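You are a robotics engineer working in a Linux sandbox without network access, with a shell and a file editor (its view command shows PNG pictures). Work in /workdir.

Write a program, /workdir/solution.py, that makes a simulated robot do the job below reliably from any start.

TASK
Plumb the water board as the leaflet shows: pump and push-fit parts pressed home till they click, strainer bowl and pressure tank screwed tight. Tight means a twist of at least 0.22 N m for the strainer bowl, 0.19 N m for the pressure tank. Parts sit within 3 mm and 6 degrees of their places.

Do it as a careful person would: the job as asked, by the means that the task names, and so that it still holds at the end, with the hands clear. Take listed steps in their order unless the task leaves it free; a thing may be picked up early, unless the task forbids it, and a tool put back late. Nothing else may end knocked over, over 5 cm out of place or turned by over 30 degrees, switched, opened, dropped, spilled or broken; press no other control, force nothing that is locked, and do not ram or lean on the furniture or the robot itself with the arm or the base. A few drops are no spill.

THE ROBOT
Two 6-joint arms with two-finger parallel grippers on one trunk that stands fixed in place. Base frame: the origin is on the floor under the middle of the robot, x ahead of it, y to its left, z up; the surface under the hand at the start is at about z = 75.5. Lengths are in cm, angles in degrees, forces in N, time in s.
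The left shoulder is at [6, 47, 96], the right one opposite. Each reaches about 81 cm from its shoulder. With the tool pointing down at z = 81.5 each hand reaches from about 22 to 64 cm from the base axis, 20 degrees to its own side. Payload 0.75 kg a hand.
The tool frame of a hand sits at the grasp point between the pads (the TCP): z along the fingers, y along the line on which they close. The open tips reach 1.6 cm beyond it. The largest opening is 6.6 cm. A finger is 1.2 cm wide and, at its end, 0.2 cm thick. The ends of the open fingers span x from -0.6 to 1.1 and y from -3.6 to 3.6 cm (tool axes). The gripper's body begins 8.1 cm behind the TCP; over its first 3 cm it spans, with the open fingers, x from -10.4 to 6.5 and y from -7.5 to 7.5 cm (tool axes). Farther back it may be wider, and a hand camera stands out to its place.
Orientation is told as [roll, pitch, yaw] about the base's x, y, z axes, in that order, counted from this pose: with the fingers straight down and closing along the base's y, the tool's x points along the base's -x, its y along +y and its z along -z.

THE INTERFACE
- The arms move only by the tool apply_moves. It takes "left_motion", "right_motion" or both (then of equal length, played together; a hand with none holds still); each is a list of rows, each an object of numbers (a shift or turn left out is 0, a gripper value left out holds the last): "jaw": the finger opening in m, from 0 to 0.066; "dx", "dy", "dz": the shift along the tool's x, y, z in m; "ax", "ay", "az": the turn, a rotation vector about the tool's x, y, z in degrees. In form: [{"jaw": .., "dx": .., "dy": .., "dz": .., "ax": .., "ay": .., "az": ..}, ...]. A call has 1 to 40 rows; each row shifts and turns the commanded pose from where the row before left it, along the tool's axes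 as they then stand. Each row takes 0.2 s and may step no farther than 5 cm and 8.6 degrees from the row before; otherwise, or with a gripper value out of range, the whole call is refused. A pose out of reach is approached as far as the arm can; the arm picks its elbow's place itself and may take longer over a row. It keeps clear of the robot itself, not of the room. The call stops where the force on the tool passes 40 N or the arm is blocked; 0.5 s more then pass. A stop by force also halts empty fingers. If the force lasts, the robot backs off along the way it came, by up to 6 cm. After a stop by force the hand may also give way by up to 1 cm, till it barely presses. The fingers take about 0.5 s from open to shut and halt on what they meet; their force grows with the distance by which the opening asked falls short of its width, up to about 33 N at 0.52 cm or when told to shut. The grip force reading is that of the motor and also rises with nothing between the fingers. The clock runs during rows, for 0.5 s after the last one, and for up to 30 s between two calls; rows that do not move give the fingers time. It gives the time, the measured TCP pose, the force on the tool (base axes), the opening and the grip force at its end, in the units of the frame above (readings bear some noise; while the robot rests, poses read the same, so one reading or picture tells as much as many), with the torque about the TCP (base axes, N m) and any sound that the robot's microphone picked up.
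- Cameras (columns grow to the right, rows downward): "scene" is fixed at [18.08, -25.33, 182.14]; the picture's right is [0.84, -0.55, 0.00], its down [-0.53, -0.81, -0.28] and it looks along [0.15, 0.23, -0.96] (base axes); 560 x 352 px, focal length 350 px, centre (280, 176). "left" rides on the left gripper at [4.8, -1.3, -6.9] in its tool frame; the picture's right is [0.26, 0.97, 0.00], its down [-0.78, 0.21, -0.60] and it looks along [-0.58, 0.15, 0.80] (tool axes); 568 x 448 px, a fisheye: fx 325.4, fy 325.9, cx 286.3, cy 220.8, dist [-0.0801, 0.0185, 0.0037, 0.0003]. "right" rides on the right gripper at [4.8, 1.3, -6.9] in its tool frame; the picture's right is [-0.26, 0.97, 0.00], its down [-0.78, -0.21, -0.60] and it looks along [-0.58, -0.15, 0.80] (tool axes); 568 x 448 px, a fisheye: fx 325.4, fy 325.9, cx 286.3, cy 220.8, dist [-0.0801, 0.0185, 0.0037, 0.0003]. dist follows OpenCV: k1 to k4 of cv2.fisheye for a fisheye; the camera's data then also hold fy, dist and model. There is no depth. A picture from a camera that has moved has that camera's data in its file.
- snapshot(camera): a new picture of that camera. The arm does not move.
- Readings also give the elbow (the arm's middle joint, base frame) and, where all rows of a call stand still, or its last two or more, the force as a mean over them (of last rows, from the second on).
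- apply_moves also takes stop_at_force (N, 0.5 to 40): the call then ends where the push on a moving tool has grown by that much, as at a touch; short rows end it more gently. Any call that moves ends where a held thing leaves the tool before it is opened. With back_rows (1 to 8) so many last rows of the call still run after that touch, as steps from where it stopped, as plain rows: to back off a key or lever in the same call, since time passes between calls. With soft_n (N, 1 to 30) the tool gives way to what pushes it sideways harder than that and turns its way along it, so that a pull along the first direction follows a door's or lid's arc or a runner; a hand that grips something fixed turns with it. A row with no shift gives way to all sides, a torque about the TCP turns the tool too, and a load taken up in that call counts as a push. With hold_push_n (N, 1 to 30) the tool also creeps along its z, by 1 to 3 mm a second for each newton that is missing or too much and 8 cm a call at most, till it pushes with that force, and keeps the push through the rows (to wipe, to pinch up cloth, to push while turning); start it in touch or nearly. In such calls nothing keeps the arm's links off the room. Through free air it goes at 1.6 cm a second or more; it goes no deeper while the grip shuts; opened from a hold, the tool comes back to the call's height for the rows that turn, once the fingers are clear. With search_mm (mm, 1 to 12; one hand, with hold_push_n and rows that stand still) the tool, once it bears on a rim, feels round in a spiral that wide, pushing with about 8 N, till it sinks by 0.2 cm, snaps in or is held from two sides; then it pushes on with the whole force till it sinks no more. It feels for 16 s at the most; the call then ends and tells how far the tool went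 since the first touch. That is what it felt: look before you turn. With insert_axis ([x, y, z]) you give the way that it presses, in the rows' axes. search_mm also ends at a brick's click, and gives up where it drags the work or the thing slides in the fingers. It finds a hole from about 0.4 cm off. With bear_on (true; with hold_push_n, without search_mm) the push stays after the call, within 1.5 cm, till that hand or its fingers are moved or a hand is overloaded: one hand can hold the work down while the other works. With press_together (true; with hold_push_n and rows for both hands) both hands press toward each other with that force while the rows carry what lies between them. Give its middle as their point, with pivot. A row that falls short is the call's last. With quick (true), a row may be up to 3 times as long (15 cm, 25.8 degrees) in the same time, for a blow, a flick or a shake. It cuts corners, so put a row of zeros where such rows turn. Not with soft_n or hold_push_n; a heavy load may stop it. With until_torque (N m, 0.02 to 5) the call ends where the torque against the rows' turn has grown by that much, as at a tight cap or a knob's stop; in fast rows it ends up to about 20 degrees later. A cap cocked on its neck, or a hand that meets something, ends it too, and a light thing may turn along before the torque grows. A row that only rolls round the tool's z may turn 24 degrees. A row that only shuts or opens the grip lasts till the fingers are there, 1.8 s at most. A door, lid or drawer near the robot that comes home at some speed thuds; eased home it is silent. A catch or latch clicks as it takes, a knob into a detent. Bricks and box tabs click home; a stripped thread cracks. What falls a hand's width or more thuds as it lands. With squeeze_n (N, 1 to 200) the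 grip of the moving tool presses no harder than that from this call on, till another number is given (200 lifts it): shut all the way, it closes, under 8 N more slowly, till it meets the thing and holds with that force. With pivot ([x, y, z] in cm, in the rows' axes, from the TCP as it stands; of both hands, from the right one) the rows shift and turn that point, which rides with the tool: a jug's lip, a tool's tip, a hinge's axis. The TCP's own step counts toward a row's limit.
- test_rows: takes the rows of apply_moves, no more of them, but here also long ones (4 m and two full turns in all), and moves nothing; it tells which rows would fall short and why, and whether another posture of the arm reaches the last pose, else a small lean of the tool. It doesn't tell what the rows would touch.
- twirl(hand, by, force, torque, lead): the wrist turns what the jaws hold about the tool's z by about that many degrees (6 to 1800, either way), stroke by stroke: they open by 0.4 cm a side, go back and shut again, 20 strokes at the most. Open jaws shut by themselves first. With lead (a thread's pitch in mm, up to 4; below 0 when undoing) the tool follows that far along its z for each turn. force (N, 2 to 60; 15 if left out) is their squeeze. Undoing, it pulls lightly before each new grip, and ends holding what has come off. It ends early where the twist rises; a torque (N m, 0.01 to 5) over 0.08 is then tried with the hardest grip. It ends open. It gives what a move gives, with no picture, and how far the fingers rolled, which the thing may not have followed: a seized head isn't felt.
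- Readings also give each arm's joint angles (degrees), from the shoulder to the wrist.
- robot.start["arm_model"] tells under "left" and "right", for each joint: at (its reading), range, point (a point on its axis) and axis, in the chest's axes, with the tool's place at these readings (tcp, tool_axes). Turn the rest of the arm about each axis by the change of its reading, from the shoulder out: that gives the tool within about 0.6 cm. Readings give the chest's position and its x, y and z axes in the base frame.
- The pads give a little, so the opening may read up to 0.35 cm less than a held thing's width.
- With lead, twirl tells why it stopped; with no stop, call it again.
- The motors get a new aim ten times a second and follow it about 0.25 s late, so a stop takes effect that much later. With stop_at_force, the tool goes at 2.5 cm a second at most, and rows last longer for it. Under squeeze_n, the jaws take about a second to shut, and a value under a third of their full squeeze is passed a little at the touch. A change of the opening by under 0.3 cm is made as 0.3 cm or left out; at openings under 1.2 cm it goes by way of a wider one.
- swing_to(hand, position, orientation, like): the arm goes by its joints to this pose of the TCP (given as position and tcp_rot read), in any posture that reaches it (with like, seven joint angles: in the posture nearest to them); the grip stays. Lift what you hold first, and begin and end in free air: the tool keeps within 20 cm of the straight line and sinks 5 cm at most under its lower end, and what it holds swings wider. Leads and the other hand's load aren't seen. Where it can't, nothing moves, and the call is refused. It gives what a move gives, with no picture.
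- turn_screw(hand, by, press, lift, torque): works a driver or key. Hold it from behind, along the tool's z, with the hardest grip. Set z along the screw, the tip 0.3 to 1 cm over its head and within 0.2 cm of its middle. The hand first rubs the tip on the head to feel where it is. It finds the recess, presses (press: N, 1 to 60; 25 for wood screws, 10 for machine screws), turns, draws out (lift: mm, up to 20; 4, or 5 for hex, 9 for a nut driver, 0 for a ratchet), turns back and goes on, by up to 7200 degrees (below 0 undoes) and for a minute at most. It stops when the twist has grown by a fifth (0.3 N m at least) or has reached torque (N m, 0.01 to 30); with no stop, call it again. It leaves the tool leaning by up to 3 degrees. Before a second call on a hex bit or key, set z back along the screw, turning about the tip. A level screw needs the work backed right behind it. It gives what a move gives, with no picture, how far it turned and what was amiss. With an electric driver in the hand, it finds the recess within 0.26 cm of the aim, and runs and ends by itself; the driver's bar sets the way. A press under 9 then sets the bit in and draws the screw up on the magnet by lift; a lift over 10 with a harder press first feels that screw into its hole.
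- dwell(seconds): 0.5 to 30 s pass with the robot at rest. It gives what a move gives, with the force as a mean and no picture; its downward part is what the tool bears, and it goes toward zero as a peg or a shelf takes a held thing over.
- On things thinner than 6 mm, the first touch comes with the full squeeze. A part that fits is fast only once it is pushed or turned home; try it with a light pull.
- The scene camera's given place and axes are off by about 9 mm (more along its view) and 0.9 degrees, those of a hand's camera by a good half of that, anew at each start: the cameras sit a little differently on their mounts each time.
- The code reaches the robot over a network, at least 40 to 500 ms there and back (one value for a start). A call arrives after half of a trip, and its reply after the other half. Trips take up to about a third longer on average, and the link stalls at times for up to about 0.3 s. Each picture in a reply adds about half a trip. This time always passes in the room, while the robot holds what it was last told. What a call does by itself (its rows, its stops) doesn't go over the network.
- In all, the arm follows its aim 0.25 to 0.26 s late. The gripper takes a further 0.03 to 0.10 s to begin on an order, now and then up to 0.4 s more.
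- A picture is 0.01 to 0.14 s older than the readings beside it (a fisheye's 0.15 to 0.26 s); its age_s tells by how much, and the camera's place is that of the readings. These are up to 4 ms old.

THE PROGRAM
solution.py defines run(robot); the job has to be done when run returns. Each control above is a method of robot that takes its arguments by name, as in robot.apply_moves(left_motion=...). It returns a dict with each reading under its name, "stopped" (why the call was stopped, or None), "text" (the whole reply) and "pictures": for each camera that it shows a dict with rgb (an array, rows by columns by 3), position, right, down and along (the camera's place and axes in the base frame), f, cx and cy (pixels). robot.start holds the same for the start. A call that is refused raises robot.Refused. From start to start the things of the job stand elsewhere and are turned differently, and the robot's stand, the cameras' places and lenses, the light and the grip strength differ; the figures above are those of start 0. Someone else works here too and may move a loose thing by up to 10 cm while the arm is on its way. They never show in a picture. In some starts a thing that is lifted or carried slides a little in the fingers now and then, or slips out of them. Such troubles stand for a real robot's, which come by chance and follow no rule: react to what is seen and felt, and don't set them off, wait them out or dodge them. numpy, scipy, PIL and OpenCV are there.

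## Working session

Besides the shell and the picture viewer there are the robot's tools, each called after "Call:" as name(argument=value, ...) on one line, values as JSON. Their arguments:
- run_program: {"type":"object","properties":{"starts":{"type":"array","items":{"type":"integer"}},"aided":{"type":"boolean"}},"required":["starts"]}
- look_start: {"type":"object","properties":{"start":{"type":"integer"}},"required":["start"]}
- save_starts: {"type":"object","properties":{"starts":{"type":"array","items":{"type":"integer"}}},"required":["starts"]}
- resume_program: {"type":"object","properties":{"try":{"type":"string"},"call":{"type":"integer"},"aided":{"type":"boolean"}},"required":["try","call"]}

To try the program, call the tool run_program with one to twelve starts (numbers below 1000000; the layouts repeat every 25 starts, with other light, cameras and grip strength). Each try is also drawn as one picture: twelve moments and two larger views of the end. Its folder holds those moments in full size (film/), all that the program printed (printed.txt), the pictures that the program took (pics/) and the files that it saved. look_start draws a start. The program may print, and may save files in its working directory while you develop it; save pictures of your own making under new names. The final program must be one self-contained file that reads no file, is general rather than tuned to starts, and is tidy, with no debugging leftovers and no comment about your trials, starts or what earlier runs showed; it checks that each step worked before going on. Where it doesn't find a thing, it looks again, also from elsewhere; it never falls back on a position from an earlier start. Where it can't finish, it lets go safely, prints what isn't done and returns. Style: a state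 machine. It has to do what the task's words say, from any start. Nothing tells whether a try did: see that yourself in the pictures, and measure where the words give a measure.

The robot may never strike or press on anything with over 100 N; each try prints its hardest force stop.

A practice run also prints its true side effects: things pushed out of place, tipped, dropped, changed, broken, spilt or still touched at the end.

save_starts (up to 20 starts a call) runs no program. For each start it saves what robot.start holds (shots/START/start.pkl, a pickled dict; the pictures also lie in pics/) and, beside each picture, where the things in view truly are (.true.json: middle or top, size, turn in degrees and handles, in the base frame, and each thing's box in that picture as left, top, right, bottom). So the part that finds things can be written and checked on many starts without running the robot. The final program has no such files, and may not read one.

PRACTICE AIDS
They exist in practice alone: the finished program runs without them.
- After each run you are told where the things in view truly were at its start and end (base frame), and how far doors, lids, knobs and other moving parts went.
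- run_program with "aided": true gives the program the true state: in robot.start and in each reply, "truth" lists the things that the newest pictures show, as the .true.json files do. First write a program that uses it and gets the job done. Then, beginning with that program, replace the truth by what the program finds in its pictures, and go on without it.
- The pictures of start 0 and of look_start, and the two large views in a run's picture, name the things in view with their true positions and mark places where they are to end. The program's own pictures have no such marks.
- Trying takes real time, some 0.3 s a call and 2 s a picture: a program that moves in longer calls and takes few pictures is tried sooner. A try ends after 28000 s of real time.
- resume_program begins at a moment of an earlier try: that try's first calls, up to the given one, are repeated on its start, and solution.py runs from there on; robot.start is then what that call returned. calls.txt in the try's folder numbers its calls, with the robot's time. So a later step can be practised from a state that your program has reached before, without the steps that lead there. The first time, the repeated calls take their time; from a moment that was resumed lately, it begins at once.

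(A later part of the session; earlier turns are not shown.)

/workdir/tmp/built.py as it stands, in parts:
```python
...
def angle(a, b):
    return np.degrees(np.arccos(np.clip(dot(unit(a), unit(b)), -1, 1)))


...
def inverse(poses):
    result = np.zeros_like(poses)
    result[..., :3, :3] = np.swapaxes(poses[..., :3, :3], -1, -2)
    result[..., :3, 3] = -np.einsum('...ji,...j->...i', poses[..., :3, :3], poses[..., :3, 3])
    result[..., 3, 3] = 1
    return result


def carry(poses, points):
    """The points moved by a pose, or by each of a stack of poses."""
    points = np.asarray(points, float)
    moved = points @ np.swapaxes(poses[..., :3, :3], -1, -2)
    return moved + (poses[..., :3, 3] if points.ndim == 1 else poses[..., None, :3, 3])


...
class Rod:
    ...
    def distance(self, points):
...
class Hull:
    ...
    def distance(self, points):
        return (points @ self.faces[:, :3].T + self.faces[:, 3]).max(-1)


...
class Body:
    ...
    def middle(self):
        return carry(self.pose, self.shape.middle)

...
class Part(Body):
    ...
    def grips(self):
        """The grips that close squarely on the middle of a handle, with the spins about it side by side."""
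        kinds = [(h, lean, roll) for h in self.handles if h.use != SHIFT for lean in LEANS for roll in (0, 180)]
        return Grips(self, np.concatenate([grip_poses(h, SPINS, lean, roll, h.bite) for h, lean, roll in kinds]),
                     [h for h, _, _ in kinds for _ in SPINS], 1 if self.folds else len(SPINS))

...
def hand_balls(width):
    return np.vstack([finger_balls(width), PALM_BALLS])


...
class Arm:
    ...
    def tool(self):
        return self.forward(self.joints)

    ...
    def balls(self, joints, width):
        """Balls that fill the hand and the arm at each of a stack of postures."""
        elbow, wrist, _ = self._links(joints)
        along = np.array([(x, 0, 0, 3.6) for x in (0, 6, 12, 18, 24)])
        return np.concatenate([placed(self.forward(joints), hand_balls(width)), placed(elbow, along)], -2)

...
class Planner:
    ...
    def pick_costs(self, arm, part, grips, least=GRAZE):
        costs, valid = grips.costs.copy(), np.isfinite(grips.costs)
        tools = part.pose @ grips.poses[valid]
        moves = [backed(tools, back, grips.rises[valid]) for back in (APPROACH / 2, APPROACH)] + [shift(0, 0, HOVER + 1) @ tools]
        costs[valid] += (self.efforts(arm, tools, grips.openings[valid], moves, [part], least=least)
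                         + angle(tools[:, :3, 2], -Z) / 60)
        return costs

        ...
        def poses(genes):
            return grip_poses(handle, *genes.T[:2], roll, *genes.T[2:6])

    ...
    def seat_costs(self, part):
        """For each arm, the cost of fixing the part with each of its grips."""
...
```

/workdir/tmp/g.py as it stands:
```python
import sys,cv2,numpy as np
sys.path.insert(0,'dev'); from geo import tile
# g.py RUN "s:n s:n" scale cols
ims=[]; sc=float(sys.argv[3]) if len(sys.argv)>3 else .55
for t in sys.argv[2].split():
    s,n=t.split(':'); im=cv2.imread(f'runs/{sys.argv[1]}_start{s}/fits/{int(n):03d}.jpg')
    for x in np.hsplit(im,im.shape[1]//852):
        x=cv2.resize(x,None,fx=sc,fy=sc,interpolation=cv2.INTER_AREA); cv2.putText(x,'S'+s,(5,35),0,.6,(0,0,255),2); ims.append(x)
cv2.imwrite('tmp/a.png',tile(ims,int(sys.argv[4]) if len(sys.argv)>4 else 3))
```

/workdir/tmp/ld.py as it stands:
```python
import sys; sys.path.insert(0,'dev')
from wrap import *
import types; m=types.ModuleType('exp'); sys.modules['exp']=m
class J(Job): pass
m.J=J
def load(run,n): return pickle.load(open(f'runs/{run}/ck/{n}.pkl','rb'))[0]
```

```bash
cd /workdir && cat > tmp/t1.py <<'EOF'
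import sys; sys.path.insert(0,'tmp')
from ld import *
job=load('041_start17',612); p=job.part; pl=job.planner
t=time.process_time(); seats=pl.seat_costs(p); print(time.process_time()-t)
lean=angle(p.grips.poses[:,:3,2],-Z).round()
for a in job.rig.arms:
    a.tried=[]
    t=time.process_time(); c=pl.pick_costs(a,p,p.grips); print(a.side,time.process_time()-t)
    for l in range(0,80,10): m=(lean==l)&(p.grips.uses==0); print('  ',l,seats[a][m].min().round(1),c[m].min().round(1))
for b in job.rig.bodies: print(b.name,b.middle.round(1),end='; ')
EOF
python3 tmp/t1.py; python3 tmp/w.py 041 22 535 640 'anchor|creep|sink|settle' | cut -c1-140
```

```text
0.07531111899999998
left 0.161271512
   0 inf 5.0
   10 inf 2.3
   20 inf 1.9
   30 inf 3.2
   40 inf 5.6
   50 inf 8.6
   60 inf inf
   70 inf inf
right 0.019842267999999996
   0 inf inf
   10 inf inf
   20 inf inf
   30 inf inf
   40 11.6 inf
   50 9.4 inf
   60 inf inf
   70 inf inf
board [53.1 -0.3 77.1]; wall [101.4 -70.6 134.7]; rack [45.7 32.  76.3]; holder [ 63.9 -36.1  75.6]; leaflet [91.5 -2.7 82.9]; ring [46.1 15.7 77.9]; bowl [46.1 15.7 80.7]; green riser [53.4 31.5 79.1]; red riser [53.4 36.7 79.1]; blue riser [53.2 26.2 79.1]; green valve [60.6 36.5 80.4]; red valve [60.3 26.  80.4]; blue valve [60.4 31.3 80.4]; pump [48.6 -3.7 78.8]; tank [ 60.6 -11.8  85.2]; long link [44.1  5.2 80.7]; short link [56.8  0.7 80.7]; gauge [51.1  8.7 78.3]; screen [46.1 15.7 80.1]; stop [ 60.6 -18.1  79.8]; 535 touch h=1.76 [.05 .04] t-.0,-.0 F2,0,6 Tz0.06 w=1.65
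535 == enter stop
536 dipped h=1.42 [.13 -.11] t-.1,-.4 F1,1,4 Tz0.02 w=1.65
537 dipped h=.86 [-.06 -.27] t-.4,.2 F-0,-2,5 Tz0.04 w=1.65
537 == press stop
539 F9 h=.25 [.06 -.17] t-.3,.1 F-1,-3,14 Tz0.04 w=1.65
540 F16 h=.16 [.14 -.15] t-.2,-.3 F14,8,22 Tz0.06 w=1.65 s=snap
541 == done stop
543 == choose stop
543 == pick gauge
543 take left h(0, 0, 3.8) d4.2 u0 r0 at=[39.86 53.91 76.80] tilt=2.22
545 spot .06 n=3 ste=.7,.2,.4,.1,-.3,-.1 pic=126 err=[-1.47 -.35 -.85] tilt 2.2/154
545 TROUBLE gauge is not in its place
545 == recover gauge
547 == locate gauge
557 located [47.17 52.79 75.91]
557 == pick gauge
557 take left h(0, 0, .8) d1.16 u1 r0 at=[47.17 52.79 75.91] tilt=179.97
559 spot .89 n=21 ste=-.1,.2,3.1,-.1,.1,-.2 pic=127 err=[5.58 -1.05 -.91] tilt 179.8/154
561 spot .86 n=23 ste=-.0,.1,-.1,-.0,.0,.1 pic=128 err=[5.57 -1.05 -.79] tilt 179.7/154
567 gripped miss=[.05 .03 .16 .05 .08 .11] width=1.54 wanted=1.16 lean=170.00 tilt=10.25 q=-7.5,34.9,94.5,-2.4,62.0,-5.1
567 == lift gauge
568 == inspect gauge
569 spot .73 n=23 ste=-.2,-1.4,-.1,-.1,.0,.1 pic=129 err=[.74 -.28 -.02] tilt 178.9/179
569 way pass 23.28 lean=168.54 w=1.54
569 == hand_over gauge
571 spot .81 n=25 ste=-.2,-.5,.4,-.1,.1,.1 pic=130 err=[.57 -.36 .02] tilt 128.9/129
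571 take right h(0, 0, 3.8) d4.2 u0 r0 at=[36.67 -2.00 98.84] tilt=128.88
573 spot .27 n=13 ste=-1.6,2.0,-2.9,.1,.7,.6 pic=131 err=[.52 .29 .66] tilt 127.6/129
573 TROUBLE gauge is not in its place
573 == recover gauge
575 == inspect gauge
576 spot .82 n=26 ste=-.1,.1,-.1,.0,-.0,-.0 pic=132 err=[.61 -.34 .02] tilt 128.3/128
576 way pass 23.67 lean=168.11 w=1.54
576 == hand_over gauge
578 spot .68 n=20 ste=-.1,-.2,.1,-.0,-.0,-.0 pic=133 err=[.66 -.31 -.01] tilt 134.1/136
578 take right h(0, 0, 3.8) d4.2 u0 r0 at=[37.18 -1.34 98.08] tilt=134.06
580 spot .24 n=13 ste=3.7,-.5,2.9,.0,.6,.3 pic=134 err=[.74 .44 .28] tilt 136.1/136
580 TROUBLE gauge is not in its place
580 == recover gauge
582 == inspect gauge
583 spot .68 n=20 ste=.1,-.0,.1,-.0,-.0,.0 pic=135 err=[.67 -.36 .02] tilt 134.1/136
583 way pass 23.80 lean=168.04 w=1.54
583 == hand_over gauge
585 spot .57 n=15 ste=.2,.7,-.7,-.1,.1,.0 pic=136 err=[.56 -.25 .10] tilt 92.9/92
585 take right h(0, 0, 3.8) d4.2 u0 r0 at=[38.39 -.59 99.88] tilt=92.85
587 spot .74 n=41 ste=.1,-.2,3.2,-.0,.7,-.5 pic=137 err=[.67 .45 -.30] tilt 92.8/92
589 spot .74 n=41 ste=-.3,-1.0,-.5,.0,.1,-.2 pic=138 err=[.65 .54 -.46] tilt 91.8/92
595 gripped miss=[-.21 .29 .07 .03 .07 .01] width=3.98 wanted=4.20 lean=50.00 tilt=69.15 q=33.8,40.9,65.4,74.8,81.7,8.7
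598 == inspect gauge
599 spot .65 n=62 ste=.0,.3,-.1,.1,-.8,.4 pic=139 err=[.67 -.20 .06] tilt 92.1/92
599 way lay 20.37 lean=50.10 w=3.98
599 == set_down gauge
606 laid miss=[-.15 -.14 .04 .01 .12 .01] F-7,-9,11
607 TROUBLE right arm stopped in row 1 (right hand): force on tool passed its limit at 40 N
607 == recover gauge
611 == locate gauge
621 located [40.78 -10.22 78.30]
621 == pick gauge
621 take left h(0, 0, 3.8) d4.2 u0 r0 at=[40.78 -10.22 78.30] tilt=.33
624 spot .87 n=50 ste=-.5,.2,1.8,-.0,-.1,-.1 pic=140 err=[.74 -.35 -.17] tilt .9/0
626 spot .79 n=51 ste=-.4,.1,10.7,.0,.0,.0 pic=141 err=[.74 -.33 -.13] tilt 1.2/0
637 gripped miss=[.10 .09 .09 -.06 -.16 -.04] width=4.07 wanted=4.20 lean=40.00 tilt=40.23 q=65.0,56.3,58.4,-37.7,37.5,63.8
637 == lift gauge
638 == inspect gauge
639 spot .89 n=75 ste=.7,-.3,-.1,-.0,.1,.0 pic=142 err=[.73 -.40 -.01] tilt .9/1
639 way fix 5.06 lean=40.01 w=4.07
639 == align gauge
```

```bash
cd /workdir && python3 tmp/w.py 041 16 585 712 'anchor|creep|sink|settle|== (dip|enter)' | cut -c1-120 | head -90
```

```text
586 over 5 h=2.37 [-.12 .44] t0.1,-.5 F-2,6,7 Tz-.03 w=4.06
590 touch h=1.88 [-.20 .38] t-.6,-.6 F-7,-1,10 Tz-.23 w=4.06
591 dipped h=1.88 [-.20 .42] t-.4,-.8 F9,20,11 Tz-.22 w=4.06
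592 dipped h=1.88 [-.21 .41] t-.4,-.8 F12,24,13 Tz-.07 w=4.06
593 dipped h=1.88 [-.22 .41] t-.4,-.8 F11,22,12 Tz-.05 w=4.06
600 spot .80 n=108 ste=-.0,.1,-.1,.1,.0,-.0 pic=140 err=[.06 -.01 .02] tilt .8/0
606 over 6 h=2.15 [-.05 .47] t0.3,-.0 F-6,4,4 Tz-.45 w=4.06
610 touch h=1.81 [-.02 .43] t-.2,-.1 F-8,-0,11 Tz-.41 w=4.06
611 dipped h=1.82 [.07 .47] t-.0,-.6 F3,13,13 Tz-.49 w=4.06
612 dipped h=1.82 [.02 .46] t-.0,-.5 F6,18,12 Tz-.62 w=4.06
613 dipped h=1.83 [.00 .46] t-.0,-.4 F2,14,12 Tz-.36 w=4.06
620 spot .73 n=96 ste=-.2,.8,6.4,-.1,-.0,.0 pic=143 err=[-.05 -.04 .09] tilt 1.4/1
626 over 7 h=2.08 [-.19 .10] t-.3,-.0 F-7,-2,0 Tz0.29 w=4.06
629 touch h=1.88 [-.22 -.00] t-1.0,-.2 F-8,-4,5 Tz0.16 w=4.06
630 dipped h=1.90 [-.17 .07] t-.5,-.3 F4,13,8 Tz-.24 w=4.06
631 dipped h=1.87 [-.17 .07] t-.5,-.4 F5,14,12 Tz-.18 w=4.06
632 dipped h=1.87 [-.18 .06] t-.5,-.4 F5,14,11 Tz-.26 w=4.06
639 spot .78 n=108 ste=.1,-.2,.1,.1,.0,-.0 pic=146 err=[.08 .00 .01] tilt .4/1
645 over 8 h=2.43 [.13 .21] t-.1,-.2 F-16,-7,6 Tz-.22 w=4.06
651 touch h=1.64 [.14 .15] t-1.0,-.3 F-11,-3,10 Tz-.20 w=4.06
652 dipped h=1.63 [.18 .15] t-.9,-.7 F4,14,12 Tz-.33 w=4.06
653 dipped h=1.63 [.18 .15] t-1.0,-.8 F6,14,13 Tz-.14 w=4.06
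654 dipped h=1.63 [.17 .14] t-1.0,-.8 F5,14,14 Tz-.13 w=4.06
655 drawn 3 h=1.93 [.33 .25] t-.4,-1.0 F-3,2,-10 Tz0.02 w=4.06
662 spot .79 n=102 ste=-.1,.2,1.4,-.0,-.0,.0 pic=149 err=[.07 -.08 .08] tilt .5/1
668 over 9 h=1.90 [-.01 .09] t-.4,.1 F-14,-10,2 Tz0.16 w=4.06
672 touch h=1.65 [.05 .11] t-.7,-.2 F-9,-4,8 Tz0.02 w=4.06
673 dipped h=1.63 [.07 .11] t-.6,-.2 F-2,5,11 Tz-.78 w=4.06
674 dipped h=1.63 [.08 .13] t-.6,-.5 F-4,1,14 Tz-.16 w=4.06
675 dipped h=1.63 [.07 .10] t-.7,-.5 F-5,-2,13 Tz-.03 w=4.06
676 drawn 3 h=1.80 [.13 .18] t-.0,-.5 F3,9,-10 Tz-.30 w=4.06
676 TROUBLE gauge does not go in
676 == recover gauge
678 == lift gauge
679 == inspect gauge
680 spot .90 n=77 ste=.3,-.6,.1,.0,.0,-.1 pic=150 err=[.03 -.04 .01] tilt 1.3/1
680 way fix 11.86 lean=40.92 w=4.06
680 == align gauge
684 spot .81 n=99 ste=-.3,-1.0,-3.6,-.1,.0,.1 pic=153 err=[-.11 .00 .05] tilt .6/0
687 spot .80 n=97 ste=.1,.9,-7.0,.1,-.0,-.1 pic=156 err=[.00 -.05 .02] tilt .8/1
693 over 1 h=2.16 [-.02 .18] t0.5,-.3 F11,14,-6 Tz0.19 w=4.06
699 touch h=1.65 [.15 .14] t-.3,-.6 F2,5,10 Tz-.28 w=4.06
700 dipped h=1.66 [.12 .09] t-.5,-.2 F-7,-11,6 Tz0.29 w=4.06
701 dipped h=.89 [-.24 -.00] t-.5,.3 F7,8,10 Tz-.04 w=4.06
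701 == press gauge
703 F9 h=.58 [-.09 .03] t-.6,-.2 F-9,-4,18 Tz-.37 w=4.06
704 F16 h=.56 [-.09 .03] t-.6,-.2 F-3,-2,26 Tz-.36 w=4.06
705 F22 h=.55 [-.10 .05] t-.5,-.1 F-8,-9,31 Tz0.12 w=4.06
706 halted
706 F28 h=.57 [-.12 .02] t-.7,-.1 F-8,-12,-1 Tz0.12 w=4.06
707 F6 h=.57 [-.03 .04] t-.9,-1.8 F9,23,2 Tz-3.26 w=4.06
708 F27 h=.53 [-.03 .06] t-.9,-1.8 F2,10,36 Tz-1.84 w=4.06
709 F6 h=.01 [-.02 -.09] t-2.2,.7 F-12,-17,12 Tz0.23 w=4.06 s=snap
710 == done gauge
712 == choose gauge
712 == pick green riser
712 take left h(0, 0, 4.6) d1.18 u0 r0 at=[57.01 36.81 79.05] tilt=.07
```

```bash
cd /workdir && python3 tmp/w.py 041 16 510 590 'anchor|creep|sink|== (dip|enter)|dipped' | cut -c1-130 | head -64; python3 tmp/w.py 041 16 578 591 'zzz' 1 | grep '>' | cut -c1-120
```

```text
512 settle miss=[.34 -.12 .61] tilt=.64 str=-.3,-1.7,-.8,.1,.8,-.2 tri=-.3,.4,.1,-.0,.2,.1
513 settle miss=[.39 -.05 .60] tilt=.83 str=-.3,-1.6,-.6,.1,.4,-.0 tri=-.4,.3,.0,-.0,.3,.1
518 spot .72 n=99 ste=-.0,.2,.1,.1,-.0,-.0 pic=126 err=[.11 -.02 .02] tilt .9/1
519 settle miss=[-.02 -.21 -.42] tilt=.38 str=-.2,1.6,-.2,-.4,-.1,.5 tri=-.5,.2,-.1,-.1,.3,.2
520 settle miss=[-.08 -.18 -.35] tilt=.79 str=-.2,1.5,.3,.2,-.0,.3 tri=-.5,.3,-.1,.1,.4,.2
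521 settle miss=[.04 -.15 -.22] tilt=.59 str=-.2,1.5,.3,-.0,.3,.6 tri=-.6,.4,-.1,.0,.4,.4
522 settle miss=[.05 -.09 -.20] tilt=.83 str=-.2,1.5,.3,.1,.2,.5 tri=-.6,.4,-.1,.1,.4,.6
523 settle miss=[-.00 -.17 -.23] tilt=.47 str=-.2,1.5,.3,.4,-.1,.1 tri=-.7,.5,-.1,.2,.4,.6
524 over 2 h=2.27 [.04 .24] t0.0,-.3 F1,7,5 Tz0.00 w=4.06
528 touch h=1.81 [-.06 .25] t-.0,.0 F-3,3,12 Tz-.42 w=4.06
532 settle miss=[.28 -.18 .97] tilt=.73 str=-.3,-2.3,-.1,-.4,.6,-.1 tri=-.7,.5,-.1,.2,.4,.6
533 settle miss=[.33 -.16 .87] tilt=.75 str=-.3,-1.9,.4,-.3,.3,-.2 tri=-.8,.2,-.0,.1,.5,.6
538 spot .76 n=95 ste=-.1,.4,-.3,-.1,-.0,.0 pic=129 err=[-.02 -.02 .03] tilt 1.6/1
539 settle miss=[.31 -.16 -.03] tilt=.73 str=-.3,1.4,.3,-.9,-.5,.3 tri=-.8,.0,.0,-.0,.4,.7
540 settle miss=[.22 -.25 -.07] tilt=.90 str=-.2,1.4,.3,-.5,-.3,-.1 tri=-.9,.0,.0,-.2,.4,.6
541 settle miss=[.16 -.26 -.07] tilt=.90 str=-.3,1.4,.3,-.3,-.2,-.7 tri=-.9,.1,.0,-.3,.4,.4
542 settle miss=[.09 -.18 -.01] tilt=.20 str=-.3,1.3,.3,.1,-.2,-.4 tri=-.9,.1,.1,-.2,.4,.3
543 settle miss=[.15 -.10 .06] tilt=.70 str=-.2,1.3,-.3,-.1,.3,.4 tri=-.9,.1,.0,-.2,.5,.5
544 over 3 h=2.02 [-.10 .17] t-.4,.1 F-11,-6,1 Tz0.14 w=4.06
548 touch h=1.75 [-.07 .13] t-.8,-.1 F-6,3,10 Tz-.49 w=4.06
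552 drawn 3 h=2.37 [.29 .33] t0.4,-1.2 F6,13,-9 Tz-.26 w=4.06
553 settle miss=[.11 -.20 .26] tilt=.55 str=-.2,-1.6,-.3,-.1,.7,.1 tri=-.9,.1,.0,-.3,.5,.7
554 settle miss=[.16 -.18 .17] tilt=.40 str=-.3,-1.5,-.2,-.3,.3,.1 tri=-.9,.0,.1,-.4,.5,.7
560 spot .70 n=125 ste=-.0,-.2,.2,.1,-.0,-.0 pic=133 err=[.07 -.04 .07] tilt .3/1
561 settle miss=[-.16 -.08 -.43] tilt=.26 str=-.1,1.3,.3,.0,-.2,.2 tri=-.9,-.0,.1,-.5,.4,.7
562 settle miss=[-.23 -.14 -.41] tilt=.55 str=-.2,1.3,.7,.2,-.4,-.1 tri=-.9,-.0,.3,-.3,.4,.6
563 settle miss=[-.21 -.15 -.19] tilt=.75 str=-.1,1.3,.4,.3,.1,.0 tri=-.9,-.0,.3,-.2,.5,.7
564 settle miss=[-.06 -.03 -.10] tilt=1.22 str=.1,1.3,.4,.1,.3,1.1 tri=-.9,-.0,.3,-.2,.5,.9
565 settle miss=[-.08 -.04 -.12] tilt=.92 str=-.2,1.4,.3,.4,.3,.6 tri=-.9,-.0,.3,-.1,.6,.9
565 over 4 h=2.21 [.06 .18] t-.5,-.4 F2,10,5 Tz-.08 w=4.06
569 touch h=1.83 [.02 .15] t-.8,-.3 F-1,5,8 Tz-.08 w=4.06
573 drawn 3 h=2.02 [.12 .24] t-.0,-.7 F6,13,-8 Tz-.28 w=4.06
574 settle miss=[.22 -.01 .58] tilt=.77 str=-.2,-1.9,.5,-.4,.1,.5 tri=-.9,-.0,.3,-.1,.6,.9
575 settle miss=[.23 -.02 .54] tilt=.62 str=-.3,-1.7,.3,-.2,.1,.1 tri=-.9,-.2,.3,-.1,.6,.9
580 spot .71 n=128 ste=.0,-.5,-5.7,-.0,.0,.0 pic=137 err=[.03 -.01 .09] tilt .6/1
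581 settle miss=[.34 -.48 -.62] tilt=1.00 str=-.6,-.9,.3,-.1,-.6,-1.2 tri=-.9,-.3,.4,-.2,.6,.8
582 settle miss=[.37 -.56 -.68] tilt=1.50 str=-.7,-.6,.3,-.3,-.3,-.1 tri=-.9,.0,.4,-.3,.5,.8
583 settle miss=[.29 -.45 -.56] tilt=.71 str=-.7,1.7,-.3,.2,.1,-.4 tri=-.9,.2,.4,-.2,.4,.7
584 settle miss=[.24 -.48 -.39] tilt=.64 str=-.6,1.5,-.1,.1,-.3,-.0 tri=-.9,.3,.4,-.2,.4,.8
585 settle miss=[.21 -.50 -.29] tilt=.93 str=-.6,1.5,.4,.1,-.1,.3 tri=-.9,.3,.5,-.2,.5,.9
586 over 5 h=2.37 [-.12 .44] t0.1,-.5 F-2,6,7 Tz-.03 w=4.06
590 touch h=1.88 [-.20 .38] t-.6,-.6 F-7,-1,10 Tz-.23 w=4.06
578 >l 20 go/travel q30,38,75,47,47,-36 a-q -0.3,-0.1,-0.7,0.1,0.1,0.2
581 >r 10 line/dip q48,47,67,-36,33,55 a-q -1.5,-3.1,0.4,-0.4,-0.1,-0.4
582 >r 2 nudge/settle q48,46,68,-37,31,55 a-q -1.6,-2.5,0.5,-0.7,0.1,0.7
583 >r 8 nudge/settle q48,47,68,-37,32,55 a-q -1.6,-0.1,-0.2,-0.1,0.4,0.3
584 >r 1 nudge/settle q48,47,67,-37,33,54 a-q -1.5,-0.2,0.0,-0.2,-0.1,0.7
585 >r 2 nudge/settle q48,47,67,-37,32,54 a-q -1.5,-0.2,0.6,-0.2,0.2,1.2
586 >r 2 nudge/settle q48,47,67,-37,32,54 a-q -1.5,-0.1,0.6,0.2,0.8,1.0
587 >r 3 dip/step q48,47,67,-37,32,54 a-q -0.9,-0.0,0.2,0.0,0.3,1.0
588 >r 2 dip/step q48,47,67,-37,32,54 a-q -1.0,0.1,0.2,0.1,0.3,0.9
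589 >r 2 dip/step q48,48,67,-38,32,54 a-q -1.0,0.2,0.2,0.6,0.3,0.8
590 >r 2 dip/step q48,48,67,-38,32,55 a-q -1.0,0.5,0.2,0.6,0.4,0.7
591 >r 3 enter/step q48,47,68,-38,32,55 a-q -1.6,0.3,0.7,1.1,0.9,1.5
```

```bash
cd /workdir && cat > tmp/near.py <<'EOF'
import sys; sys.path.insert(0,'tmp')
from ld import *
def near(run,n):
    job=load(run,n); a=job.arm; B=a.balls(a.joints,a.width); L=hand_balls(a.width); out=[]
    for b in job.rig.bodies:
        if b.pose is None or b is a.load: continue
        g=b.distance(B[:,:3],9.)-B[:,3]; k=g.argmin()
        if g[k]<1.5: out.append((b.name,round(g[k],2),L[k].round(1).tolist() if k<len(L) else f'forearm{k-len(L)}'))
    t=[b for b in job.rig.bodies if b.name=='tank'][0]
    print(run,n,a.side,a.joints.round(),out,'tank top in tool',carry(inverse(a.tool),carry(t.pose,[0,0,11.])).round(1),'axis',(a.tool[:3,:3].T@Z).round(2))
    return job
if __name__=='__main__':
    for x in sys.argv[2:]:
        s,n=x.split(':'); near(f'{sys.argv[1]}_start{s}',n)
EOF
ls runs/041_start16/ck | sort -n | tr '\n' ' ' | cut -c300-600; echo; ls runs/041_start13/ck | sort -n | tr '\n' ' ' | cut -c280-600; echo;  python3 tmp/near.py 041 16:590 16:672 16:699; python3 tmp/g.py 041 "16:137 16:140" 0.8 1
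```

```text
4.pkl 243.pkl 244.pkl 245.pkl 262.pkl 263.pkl 268.pkl 281.pkl 284.pkl 290.pkl 292.pkl 307.pkl 308.pkl 309.pkl 316.pkl 327.pkl 328.pkl 329.pkl 333.pkl 347.pkl 350.pkl 364.pkl 365.pkl 368.pkl 419.pkl 421.pkl 431.pkl 432.pkl 433.pkl 452.pkl 453.pkl 457.pkl 469.pkl 470.pkl 474.pkl 476.pkl 487.pkl 488.pkl

l 231.pkl 234.pkl 239.pkl 241.pkl 251.pkl 252.pkl 253.pkl 258.pkl 267.pkl 270.pkl 276.pkl 278.pkl 292.pkl 293.pkl 294.pkl 302.pkl 314.pkl 315.pkl 316.pkl 320.pkl 336.pkl 337.pkl 340.pkl 491.pkl 495.pkl 506.pkl 508.pkl 516.pkl 518.pkl 533.pkl 534.pkl 535.pkl 553.pkl 554.pkl 558.pkl 570.pkl 571.pkl 576.pkl 578.pkl 581.pkl

041_start16 590 right [ 48.  48.  67. -38.  32.  55.] [('tank', np.float64(-0.12), [-1.2, -3.7, -5.2, 1.2])] tank top in tool [-1.9 -7.4 -5.2] axis [-0.66 -0.01 -0.75]
041_start16 672 right [ 49.  50.  63. -43.  39.  66.] [('tank', np.float64(0.09), [-1.2, -3.7, -5.2, 1.2])] tank top in tool [-2.8 -7.4 -4.7] axis [-0.66 -0.   -0.75]
041_start16 699 right [ 49.  51.  61. -43.  42.  68.] [('tank', np.float64(0.15), [-1.2, -3.7, -5.2, 1.2])] tank top in tool [-3.  -7.4 -4.7] axis [-0.66  0.01 -0.75]
```

```bash
cd /workdir && python3 tmp/w.py 041 13 578 830 'anchor|creep|sink|== (dip|enter)|dipped|settle|drawn' | cut -c1-130 | head -70; python3 tmp/near.py 041 $(ls runs/041_start13/ck | sed 's/.pkl//' | sort -n | awk '$1>640 && $1<790 && NR%4==0 {printf "13:%s ",$1}') | cut -c1-150
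```

```text
578 == choose stop
578 == pick gauge
578 take left h(0, 0, 3.8) d4.2 u0 r0 at=[42.47 52.56 76.80] tilt=.07
581 spot .02 n=1 ste=-.0,.0,.0,-.3,.3,-.0 pic=116 err=[-8.51 1.82 .02] tilt .1/180
581 TROUBLE gauge is not in its place
581 == recover gauge
583 == locate gauge
593 located [51.11 51.13 75.91]
593 == pick gauge
593 take left h(0, 0, .8) d1.16 u1 r0 at=[51.11 51.13 75.91] tilt=179.99
595 spot .90 n=21 ste=-.1,.2,1.2,-.2,.1,-.2 pic=117 err=[.25 .18 -.16] tilt 179.8/180
597 spot .84 n=22 ste=-.0,.0,.2,-.0,-.0,.2 pic=118 err=[.24 .15 .04] tilt 179.8/180
602 gripped miss=[.05 .07 -.04 .03 -.01 .05] width=1.06 wanted=1.16 lean=170.00 tilt=10.19 q=-5.7,41.3,81.7,1.9,68.8,-3.6
602 == lift gauge
603 == inspect gauge
604 spot .66 n=21 ste=.3,-.2,.0,-.1,-.0,-.1 pic=119 err=[.17 .15 -.06] tilt 179.7/180
604 way pass 23.11 lean=169.75 w=1.06
604 == hand_over gauge
606 spot .59 n=18 ste=-.9,-.5,-.1,-.0,.1,.0 pic=120 err=[.11 .18 -.02] tilt 136.0/138
606 take right h(0, 0, 3.8) d4.2 u0 r0 at=[37.20 -1.27 98.25] tilt=136.04
608 spot .37 n=24 ste=2.5,1.2,.6,-.2,.3,-.1 pic=121 err=[-.06 .58 -.13] tilt 138.4/137
610 spot .35 n=27 ste=1.9,1.8,-.1,-.2,.4,.0 pic=122 err=[-.32 1.01 -.25] tilt 140.9/137
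616 gripped miss=[-.02 .46 -.39 .08 .06 .02] width=3.84 wanted=4.20 lean=50.00 tilt=91.93 q=35.2,42.1,84.0,94.4,84.5,38.1
619 == inspect gauge
620 spot .36 n=33 ste=.1,.8,-.2,.1,-.3,.1 pic=123 err=[-.25 .79 -.19] tilt 141.1/137
620 way fix 12.68 lean=49.99 w=3.84
620 == align gauge
624 spot .85 n=98 ste=-.2,-5.0,-11.2,-.4,-.1,.3 pic=126 err=[.17 .10 .09] tilt 4.0/4
629 spot .77 n=96 ste=-.1,.1,.2,-.0,-.0,.0 pic=129 err=[.20 .18 .09] tilt .4/1
635 over 1 h=2.41 [-.14 .28] t-.4,-.1 F-8,-4,8 Tz-.46 w=3.84
638 touch h=2.30 [-.14 .18] t-1.0,-.2 F-19,-21,11 Tz-.27 w=3.84
648 spot .85 n=103 ste=.0,.0,.3,.1,.0,-.0 pic=132 err=[.24 .19 .03] tilt .7/1
654 over 2 h=2.47 [-.02 .37] t0.2,-.3 F0,13,12 Tz-1.01 w=3.84
657 touch h=2.37 [-.05 .26] t-.5,-.5 F-14,-7,12 Tz-.66 w=3.84
667 spot .78 n=99 ste=.0,-.0,.0,-.1,-.0,.0 pic=135 err=[.19 .13 .01] tilt 1.5/2
673 over 3 h=2.41 [.01 .25] t-.5,-.7 F-7,1,10 Tz-.39 w=3.84
676 touch h=2.38 [.05 .25] t-.7,-1.0 F-5,6,16 Tz-1.05 w=3.84
686 spot .79 n=97 ste=-.0,-.3,.1,.1,.0,-.0 pic=138 err=[.32 .13 .05] tilt 1.3/2
692 over 4 h=2.31 [-.14 .26] t-.1,-.3 F-13,-6,10 Tz-.67 w=3.81
695 touch h=2.25 [-.10 .19] t-.5,-.6 F-2,10,14 Tz-.95 w=3.81
705 spot .76 n=98 ste=.0,.1,.0,-.1,-.0,.0 pic=141 err=[.24 .13 .02] tilt 1.0/1
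711 over 5 h=2.43 [-.03 .35] t0.2,-.2 F-15,-7,12 Tz-.96 w=3.81
714 touch h=2.40 [-.02 .31] t-.0,-.1 F-20,-14,13 Tz-.87 w=3.81
724 spot .83 n=102 ste=.0,-.2,.1,.1,.0,-.0 pic=144 err=[.27 .16 .02] tilt .6/1
726 over 6 h=2.31 [-.10 .21] t-.5,-.2 F-8,-4,7 Tz-.05 w=3.81
729 touch h=2.25 [-.02 .17] t-.9,-.6 F-7,1,13 Tz-.91 w=3.81
739 spot .76 n=96 ste=-.0,.1,-.1,-.0,-.0,.0 pic=147 err=[.29 .11 .01] tilt .3/1
745 over 7 h=2.40 [-.12 .23] t-.1,-.4 F-15,-11,7 Tz-.08 w=3.81
748 touch h=2.31 [-.10 .15] t-.8,-.6 F-11,-6,10 Tz-.38 w=3.81
758 spot .80 n=100 ste=.0,-.1,.1,.0,.0,-.0 pic=150 err=[.25 .13 -.01] tilt .6/1
764 over 8 h=2.47 [.10 .37] t0.3,-.4 F-5,10,15 Tz-1.56 w=3.81
766 touch h=2.47 [.10 .36] t0.3,-.4 F-12,-4,13 Tz-1.14 w=3.81
776 spot .76 n=95 ste=-.1,-.0,.3,-.1,-.0,.0 pic=153 err=[.19 .11 -.01] tilt .7/1
782 over 9 h=2.53 [-.16 .33] t0.5,-.8 F5,11,2 Tz0.03 w=3.81
784 touch h=2.40 [-.19 .22] t-.3,-1.2 F-6,1,11 Tz-.44 w=3.81
787 TROUBLE gauge does not go in
787 == recover gauge
789 == lift gauge
790 == inspect gauge
791 spot .91 n=82 ste=.4,-.3,.9,.1,-.0,-.1 pic=154 err=[.27 .13 -.03] tilt 1.1/1
791 way lay 20.33 lean=44.59 w=3.81
791 == set_down gauge
800 laid miss=[.24 -.63 .29 .21 .17 -.06] F1,2,11
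802 == again gauge
802 == pick gauge
802 take left h(0, 0, 3.8) d4.2 u0 r0 at=[40.12 -9.86 78.30] tilt=.00
805 spot .76 n=42 ste=-.4,.3,-2.0,.3,.2,-.2 pic=155 err=[.36 .09 -.28] tilt .5/0
807 spot .86 n=59 ste=.2,.1,-3.3,-.1,.0,.1 pic=156 err=[.24 .12 -.16] tilt .5/0
815 gripped miss=[-.13 -.10 .19 -.04 -.04 -.07] width=4.06 wanted=4.20 lean=40.00 tilt=39.72 q=63.8,55.7,59.5,-35.1,38.1,60.1
815 == lift gauge
041_start13 657 right [ 51.  58.  48. -41.  40.  52.] [('tank', np.float64(-0.22), [-1.2, -3.5, -5.2, 1.2])] tank top in tool [-1.7 -7.3 -5.7] axis [-
041_start13 695 right [ 52.  58.  49. -42.  40.  54.] [('tank', np.float64(-0.22), [-1.2, -3.5, -5.2, 1.2])] tank top in tool [-1.9 -7.2 -5.6] axis [-
041_start13 729 right [ 52.  59.  48. -41.  40.  52.] [('tank', np.float64(-0.23), [-1.2, -3.5, -5.2, 1.2])] tank top in tool [-1.8 -7.2 -5.7] axis [-
041_start13 766 right [ 51.  59.  47. -41.  41.  53.] [('tank', np.float64(-0.21), [-1.2, -3.5, -5.2, 1.2])] tank top in tool [-1.7 -7.3 -5.7] axis [-
041_start13 789 right [ 52.  58.  48. -41.  40.  52.] [('tank', np.float64(-0.24), [-1.2, -3.5, -5.2, 1.2])] tank top in tool [-1.9 -7.2 -5.6] axis [-
```

```bash
cd /workdir && python3 tmp/w.py 041 17 42 150 'anchor|creep|sink|== (dip|enter)' | cut -c1-130 | head -70
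```

```text
42 mount .99 n=160 ste=-.1,.0,-.5,-.3,-.3,.1 pic=1
42 mount .99 n=161 ste=.3,-.2,-.3,.0,-.0,.1 pic=2
42 == choose pump
42 == pick pump
42 take right h(0, .2, 3.68) d4.88 u0 r0 at=[40.75 -37.01 77.33] tilt=.06
44 spot .05 n=11 ste=.0,-.0,8.1,.7,-.3,.1 pic=3 err=[-.51 7.37 .09] tilt .0/0
44 TROUBLE pump is not in its place
44 == recover pump
45 == locate pump
55 located [41.91 -44.74 77.33]
55 == pick pump
55 take right h(0, .2, 3.68) d4.88 u0 r0 at=[41.91 -44.74 77.33] tilt=.15
57 spot .67 n=153 ste=.2,-.3,.4,.0,.2,-.1 pic=4 err=[.05 .12 -.05] tilt .3/0
59 spot .63 n=149 ste=.1,.0,-.1,-.1,-.1,.1 pic=5 err=[-.04 -.02 .07] tilt .4/0
59 settle miss=[.29 .12 -.55] tilt=.32 str=.2,1.6,-.2,.3,-.2,-.2 tri=.0,.0,.0,.0,.0,.0
60 settle miss=[.06 .10 -.04] tilt=.50 str=.2,1.1,-.2,.6,-.5,-.3 tri=.0,.0,.0,.2,-.1,-.1
63 settle miss=[.13 .09 -.02] tilt=.47 str=.1,1.0,-.4,.2,-.2,-.3 tri=.1,.1,-.1,.3,-.0,-.0
64 settle miss=[.04 .06 .07] tilt=.46 str=.1,1.0,-.2,.5,-.3,-.6 tri=.1,.0,-.0,.5,-.0,-.2
65 gripped miss=[-.28 .36 .03 -.04 -.06 -.07] width=4.84 wanted=4.88 lean=22.27 tilt=22.64 q=-7.0,20.6,126.7,43.8,31.4,-130.7
65 == lift pump
66 == inspect pump
67 spot .60 n=68 ste=-.5,.4,-.3,-.1,-.1,-.1 pic=6 err=[-.06 -.11 .02] tilt .4/0
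67 way fix 2.90 lean=22.44 w=4.84
67 == align pump
71 spot .58 n=141 ste=.3,.6,.7,-.0,.2,-.1 pic=9 err=[.01 -.02 .06] tilt 1.0/1
72 settle miss=[-.05 -.08 -.16] tilt=.32 str=-.0,1.7,.6,-.5,-.5,.5 tri=.1,.0,-.0,.5,-.0,-.2
76 spot .51 n=146 ste=.2,-.5,-.3,.0,.0,-.0 pic=12 err=[.17 -.03 .03] tilt .4/0
77 settle miss=[.06 .12 -.06] tilt=.54 str=.0,1.6,-.3,-.4,-.2,.4 tri=.1,.0,-.0,.5,-.0,-.2
78 settle miss=[.06 -.02 .09] tilt=.32 str=.1,1.6,.1,-.2,-.1,.5 tri=.1,.0,-.1,.5,.0,-.1
78 over 1 h=1.09 [.03 .10] t0.1,.0 F4,3,-0 Tz0.10 w=4.84
83 touch h=.74 [-.13 .15] t0.3,.6 F5,3,7 Tz0.17 w=4.84
84 dipped h=.72 [-.03 .21] t0.6,.3 F12,9,8 Tz0.24 w=4.80
85 dipped h=.72 [-.04 .19] t0.6,.3 F9,5,9 Tz0.09 w=4.80
86 dipped h=.71 [-.06 .18] t0.6,.3 F9,8,8 Tz0.07 w=4.80
87 drawn 3 h=.89 [-.02 .34] t0.9,.3 F10,8,-16 Tz0.04 w=4.80
88 drawn 5 h=1.11 [.08 .64] t1.5,.2 F6,6,-18 Tz-.01 w=4.80
89 settle miss=[.32 .15 1.08] tilt=1.07 str=-.0,-2.7,.2,-.4,.3,.0 tri=.1,.0,-.1,.5,.0,-.1
90 TROUBLE something is in way of right arm
90 == recover pump
92 == lift pump
93 TROUBLE right arm stopped in row 9 (right hand): arm was blocked; commanded pose is now measured one
93 == recover pump
94 == lift pump
95 == inspect pump
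96 spot .66 n=74 ste=-.5,.0,-.4,-.1,-.1,.1 pic=13 err=[.02 -.00 .05] tilt 8.6/9
96 way fix 7.84 lean=22.53 w=4.80
96 == align pump
101 spot .55 n=143 ste=.4,.6,.4,-.0,.1,-.0 pic=16 err=[.08 -.05 -.01] tilt 2.5/3
102 settle miss=[.07 .09 .37] tilt=.51 str=.2,-2.1,.6,-.1,-.6,.2 tri=.0,.0,.0,.0,.0,.0
103 settle miss=[.10 .04 .36] tilt=.45 str=.1,-1.9,.4,-.1,-.4,.2 tri=.0,-.1,.1,.0,-.1,.0
108 spot .50 n=138 ste=-.2,-.2,-.4,.0,-.0,.0 pic=19 err=[.13 .01 .03] tilt .3/1
109 settle miss=[.14 .07 .43] tilt=.64 str=-.2,1.2,-.4,.3,-.1,-.8 tri=.0,-.2,.1,.0,-.1,.0
110 settle miss=[.11 .16 .51] tilt=1.07 str=-.1,1.0,-.4,.0,.3,-.2 tri=.0,-.5,.0,-.0,-.1,-.0
111 settle miss=[.07 .20 .52] tilt=1.50 str=.2,1.0,-.5,-.1,.4,-.2 tri=.1,-.8,-.0,-.0,-.0,-.1
112 settle miss=[.09 .00 .48] tilt=.86 str=.0,-2.3,.7,.4,-.6,-.4 tri=.0,-.9,.2,.1,-.1,-.2
113 settle miss=[.14 .00 .44] tilt=.79 str=-.2,-2.2,.6,.1,-.5,.0 tri=-.0,-.9,.3,.1,-.2,-.1
114 over 1 h=.70 [-.04 -.00] t-.4,.2 F21,19,-11 Tz0.10 w=4.80
115 touch h=.56 [.13 -.11] t-.4,.1 F-0,-1,5 Tz0.17 w=4.80
116 dipped h=.21 [.03 .02] t-.1,.2 F5,2,7 Tz0.15 w=4.80
118 spot .57 n=162 ste=-.4,7.4,-.6,-.5,-.1,.4 pic=22 err=[.07 -.07 .08] tilt 7.7/8
118 seen h=.61 [-.75 -.02] t-.3,7.7 F5,2,7 Tz0.15 w=4.80
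119 drawn 3 h=.56 [-.49 .06] t0.1,7.4 F16,14,-14 Tz0.09 w=4.80
120 drawn 5 h=.63 [-.46 .10] t0.2,7.4 F3,1,-15 Tz0.06 w=4.80
121 drawn 8 h=.91 [-.26 .26] t0.5,7.1 F8,6,-16 Tz0.11 w=4.80
122 TROUBLE right arm stopped in row 6 (right hand): force on tool passed its limit at 40 N
122 == recover pump
125 == look_again pump
130 spot .50 n=194 ste=-.1,.0,.3,.0,.0,-.0 pic=26 err=[.09 .03 .06] tilt 3.6/4
131 dipped h=.14 [.20 .02] t-.2,.2 F16,13,-2 Tz0.06 w=4.80
133 spot .58 n=175 ste=-.3,.3,-.1,-.0,-.1,.0 pic=29 err=[.02 -.09 .02] tilt .5/0
```

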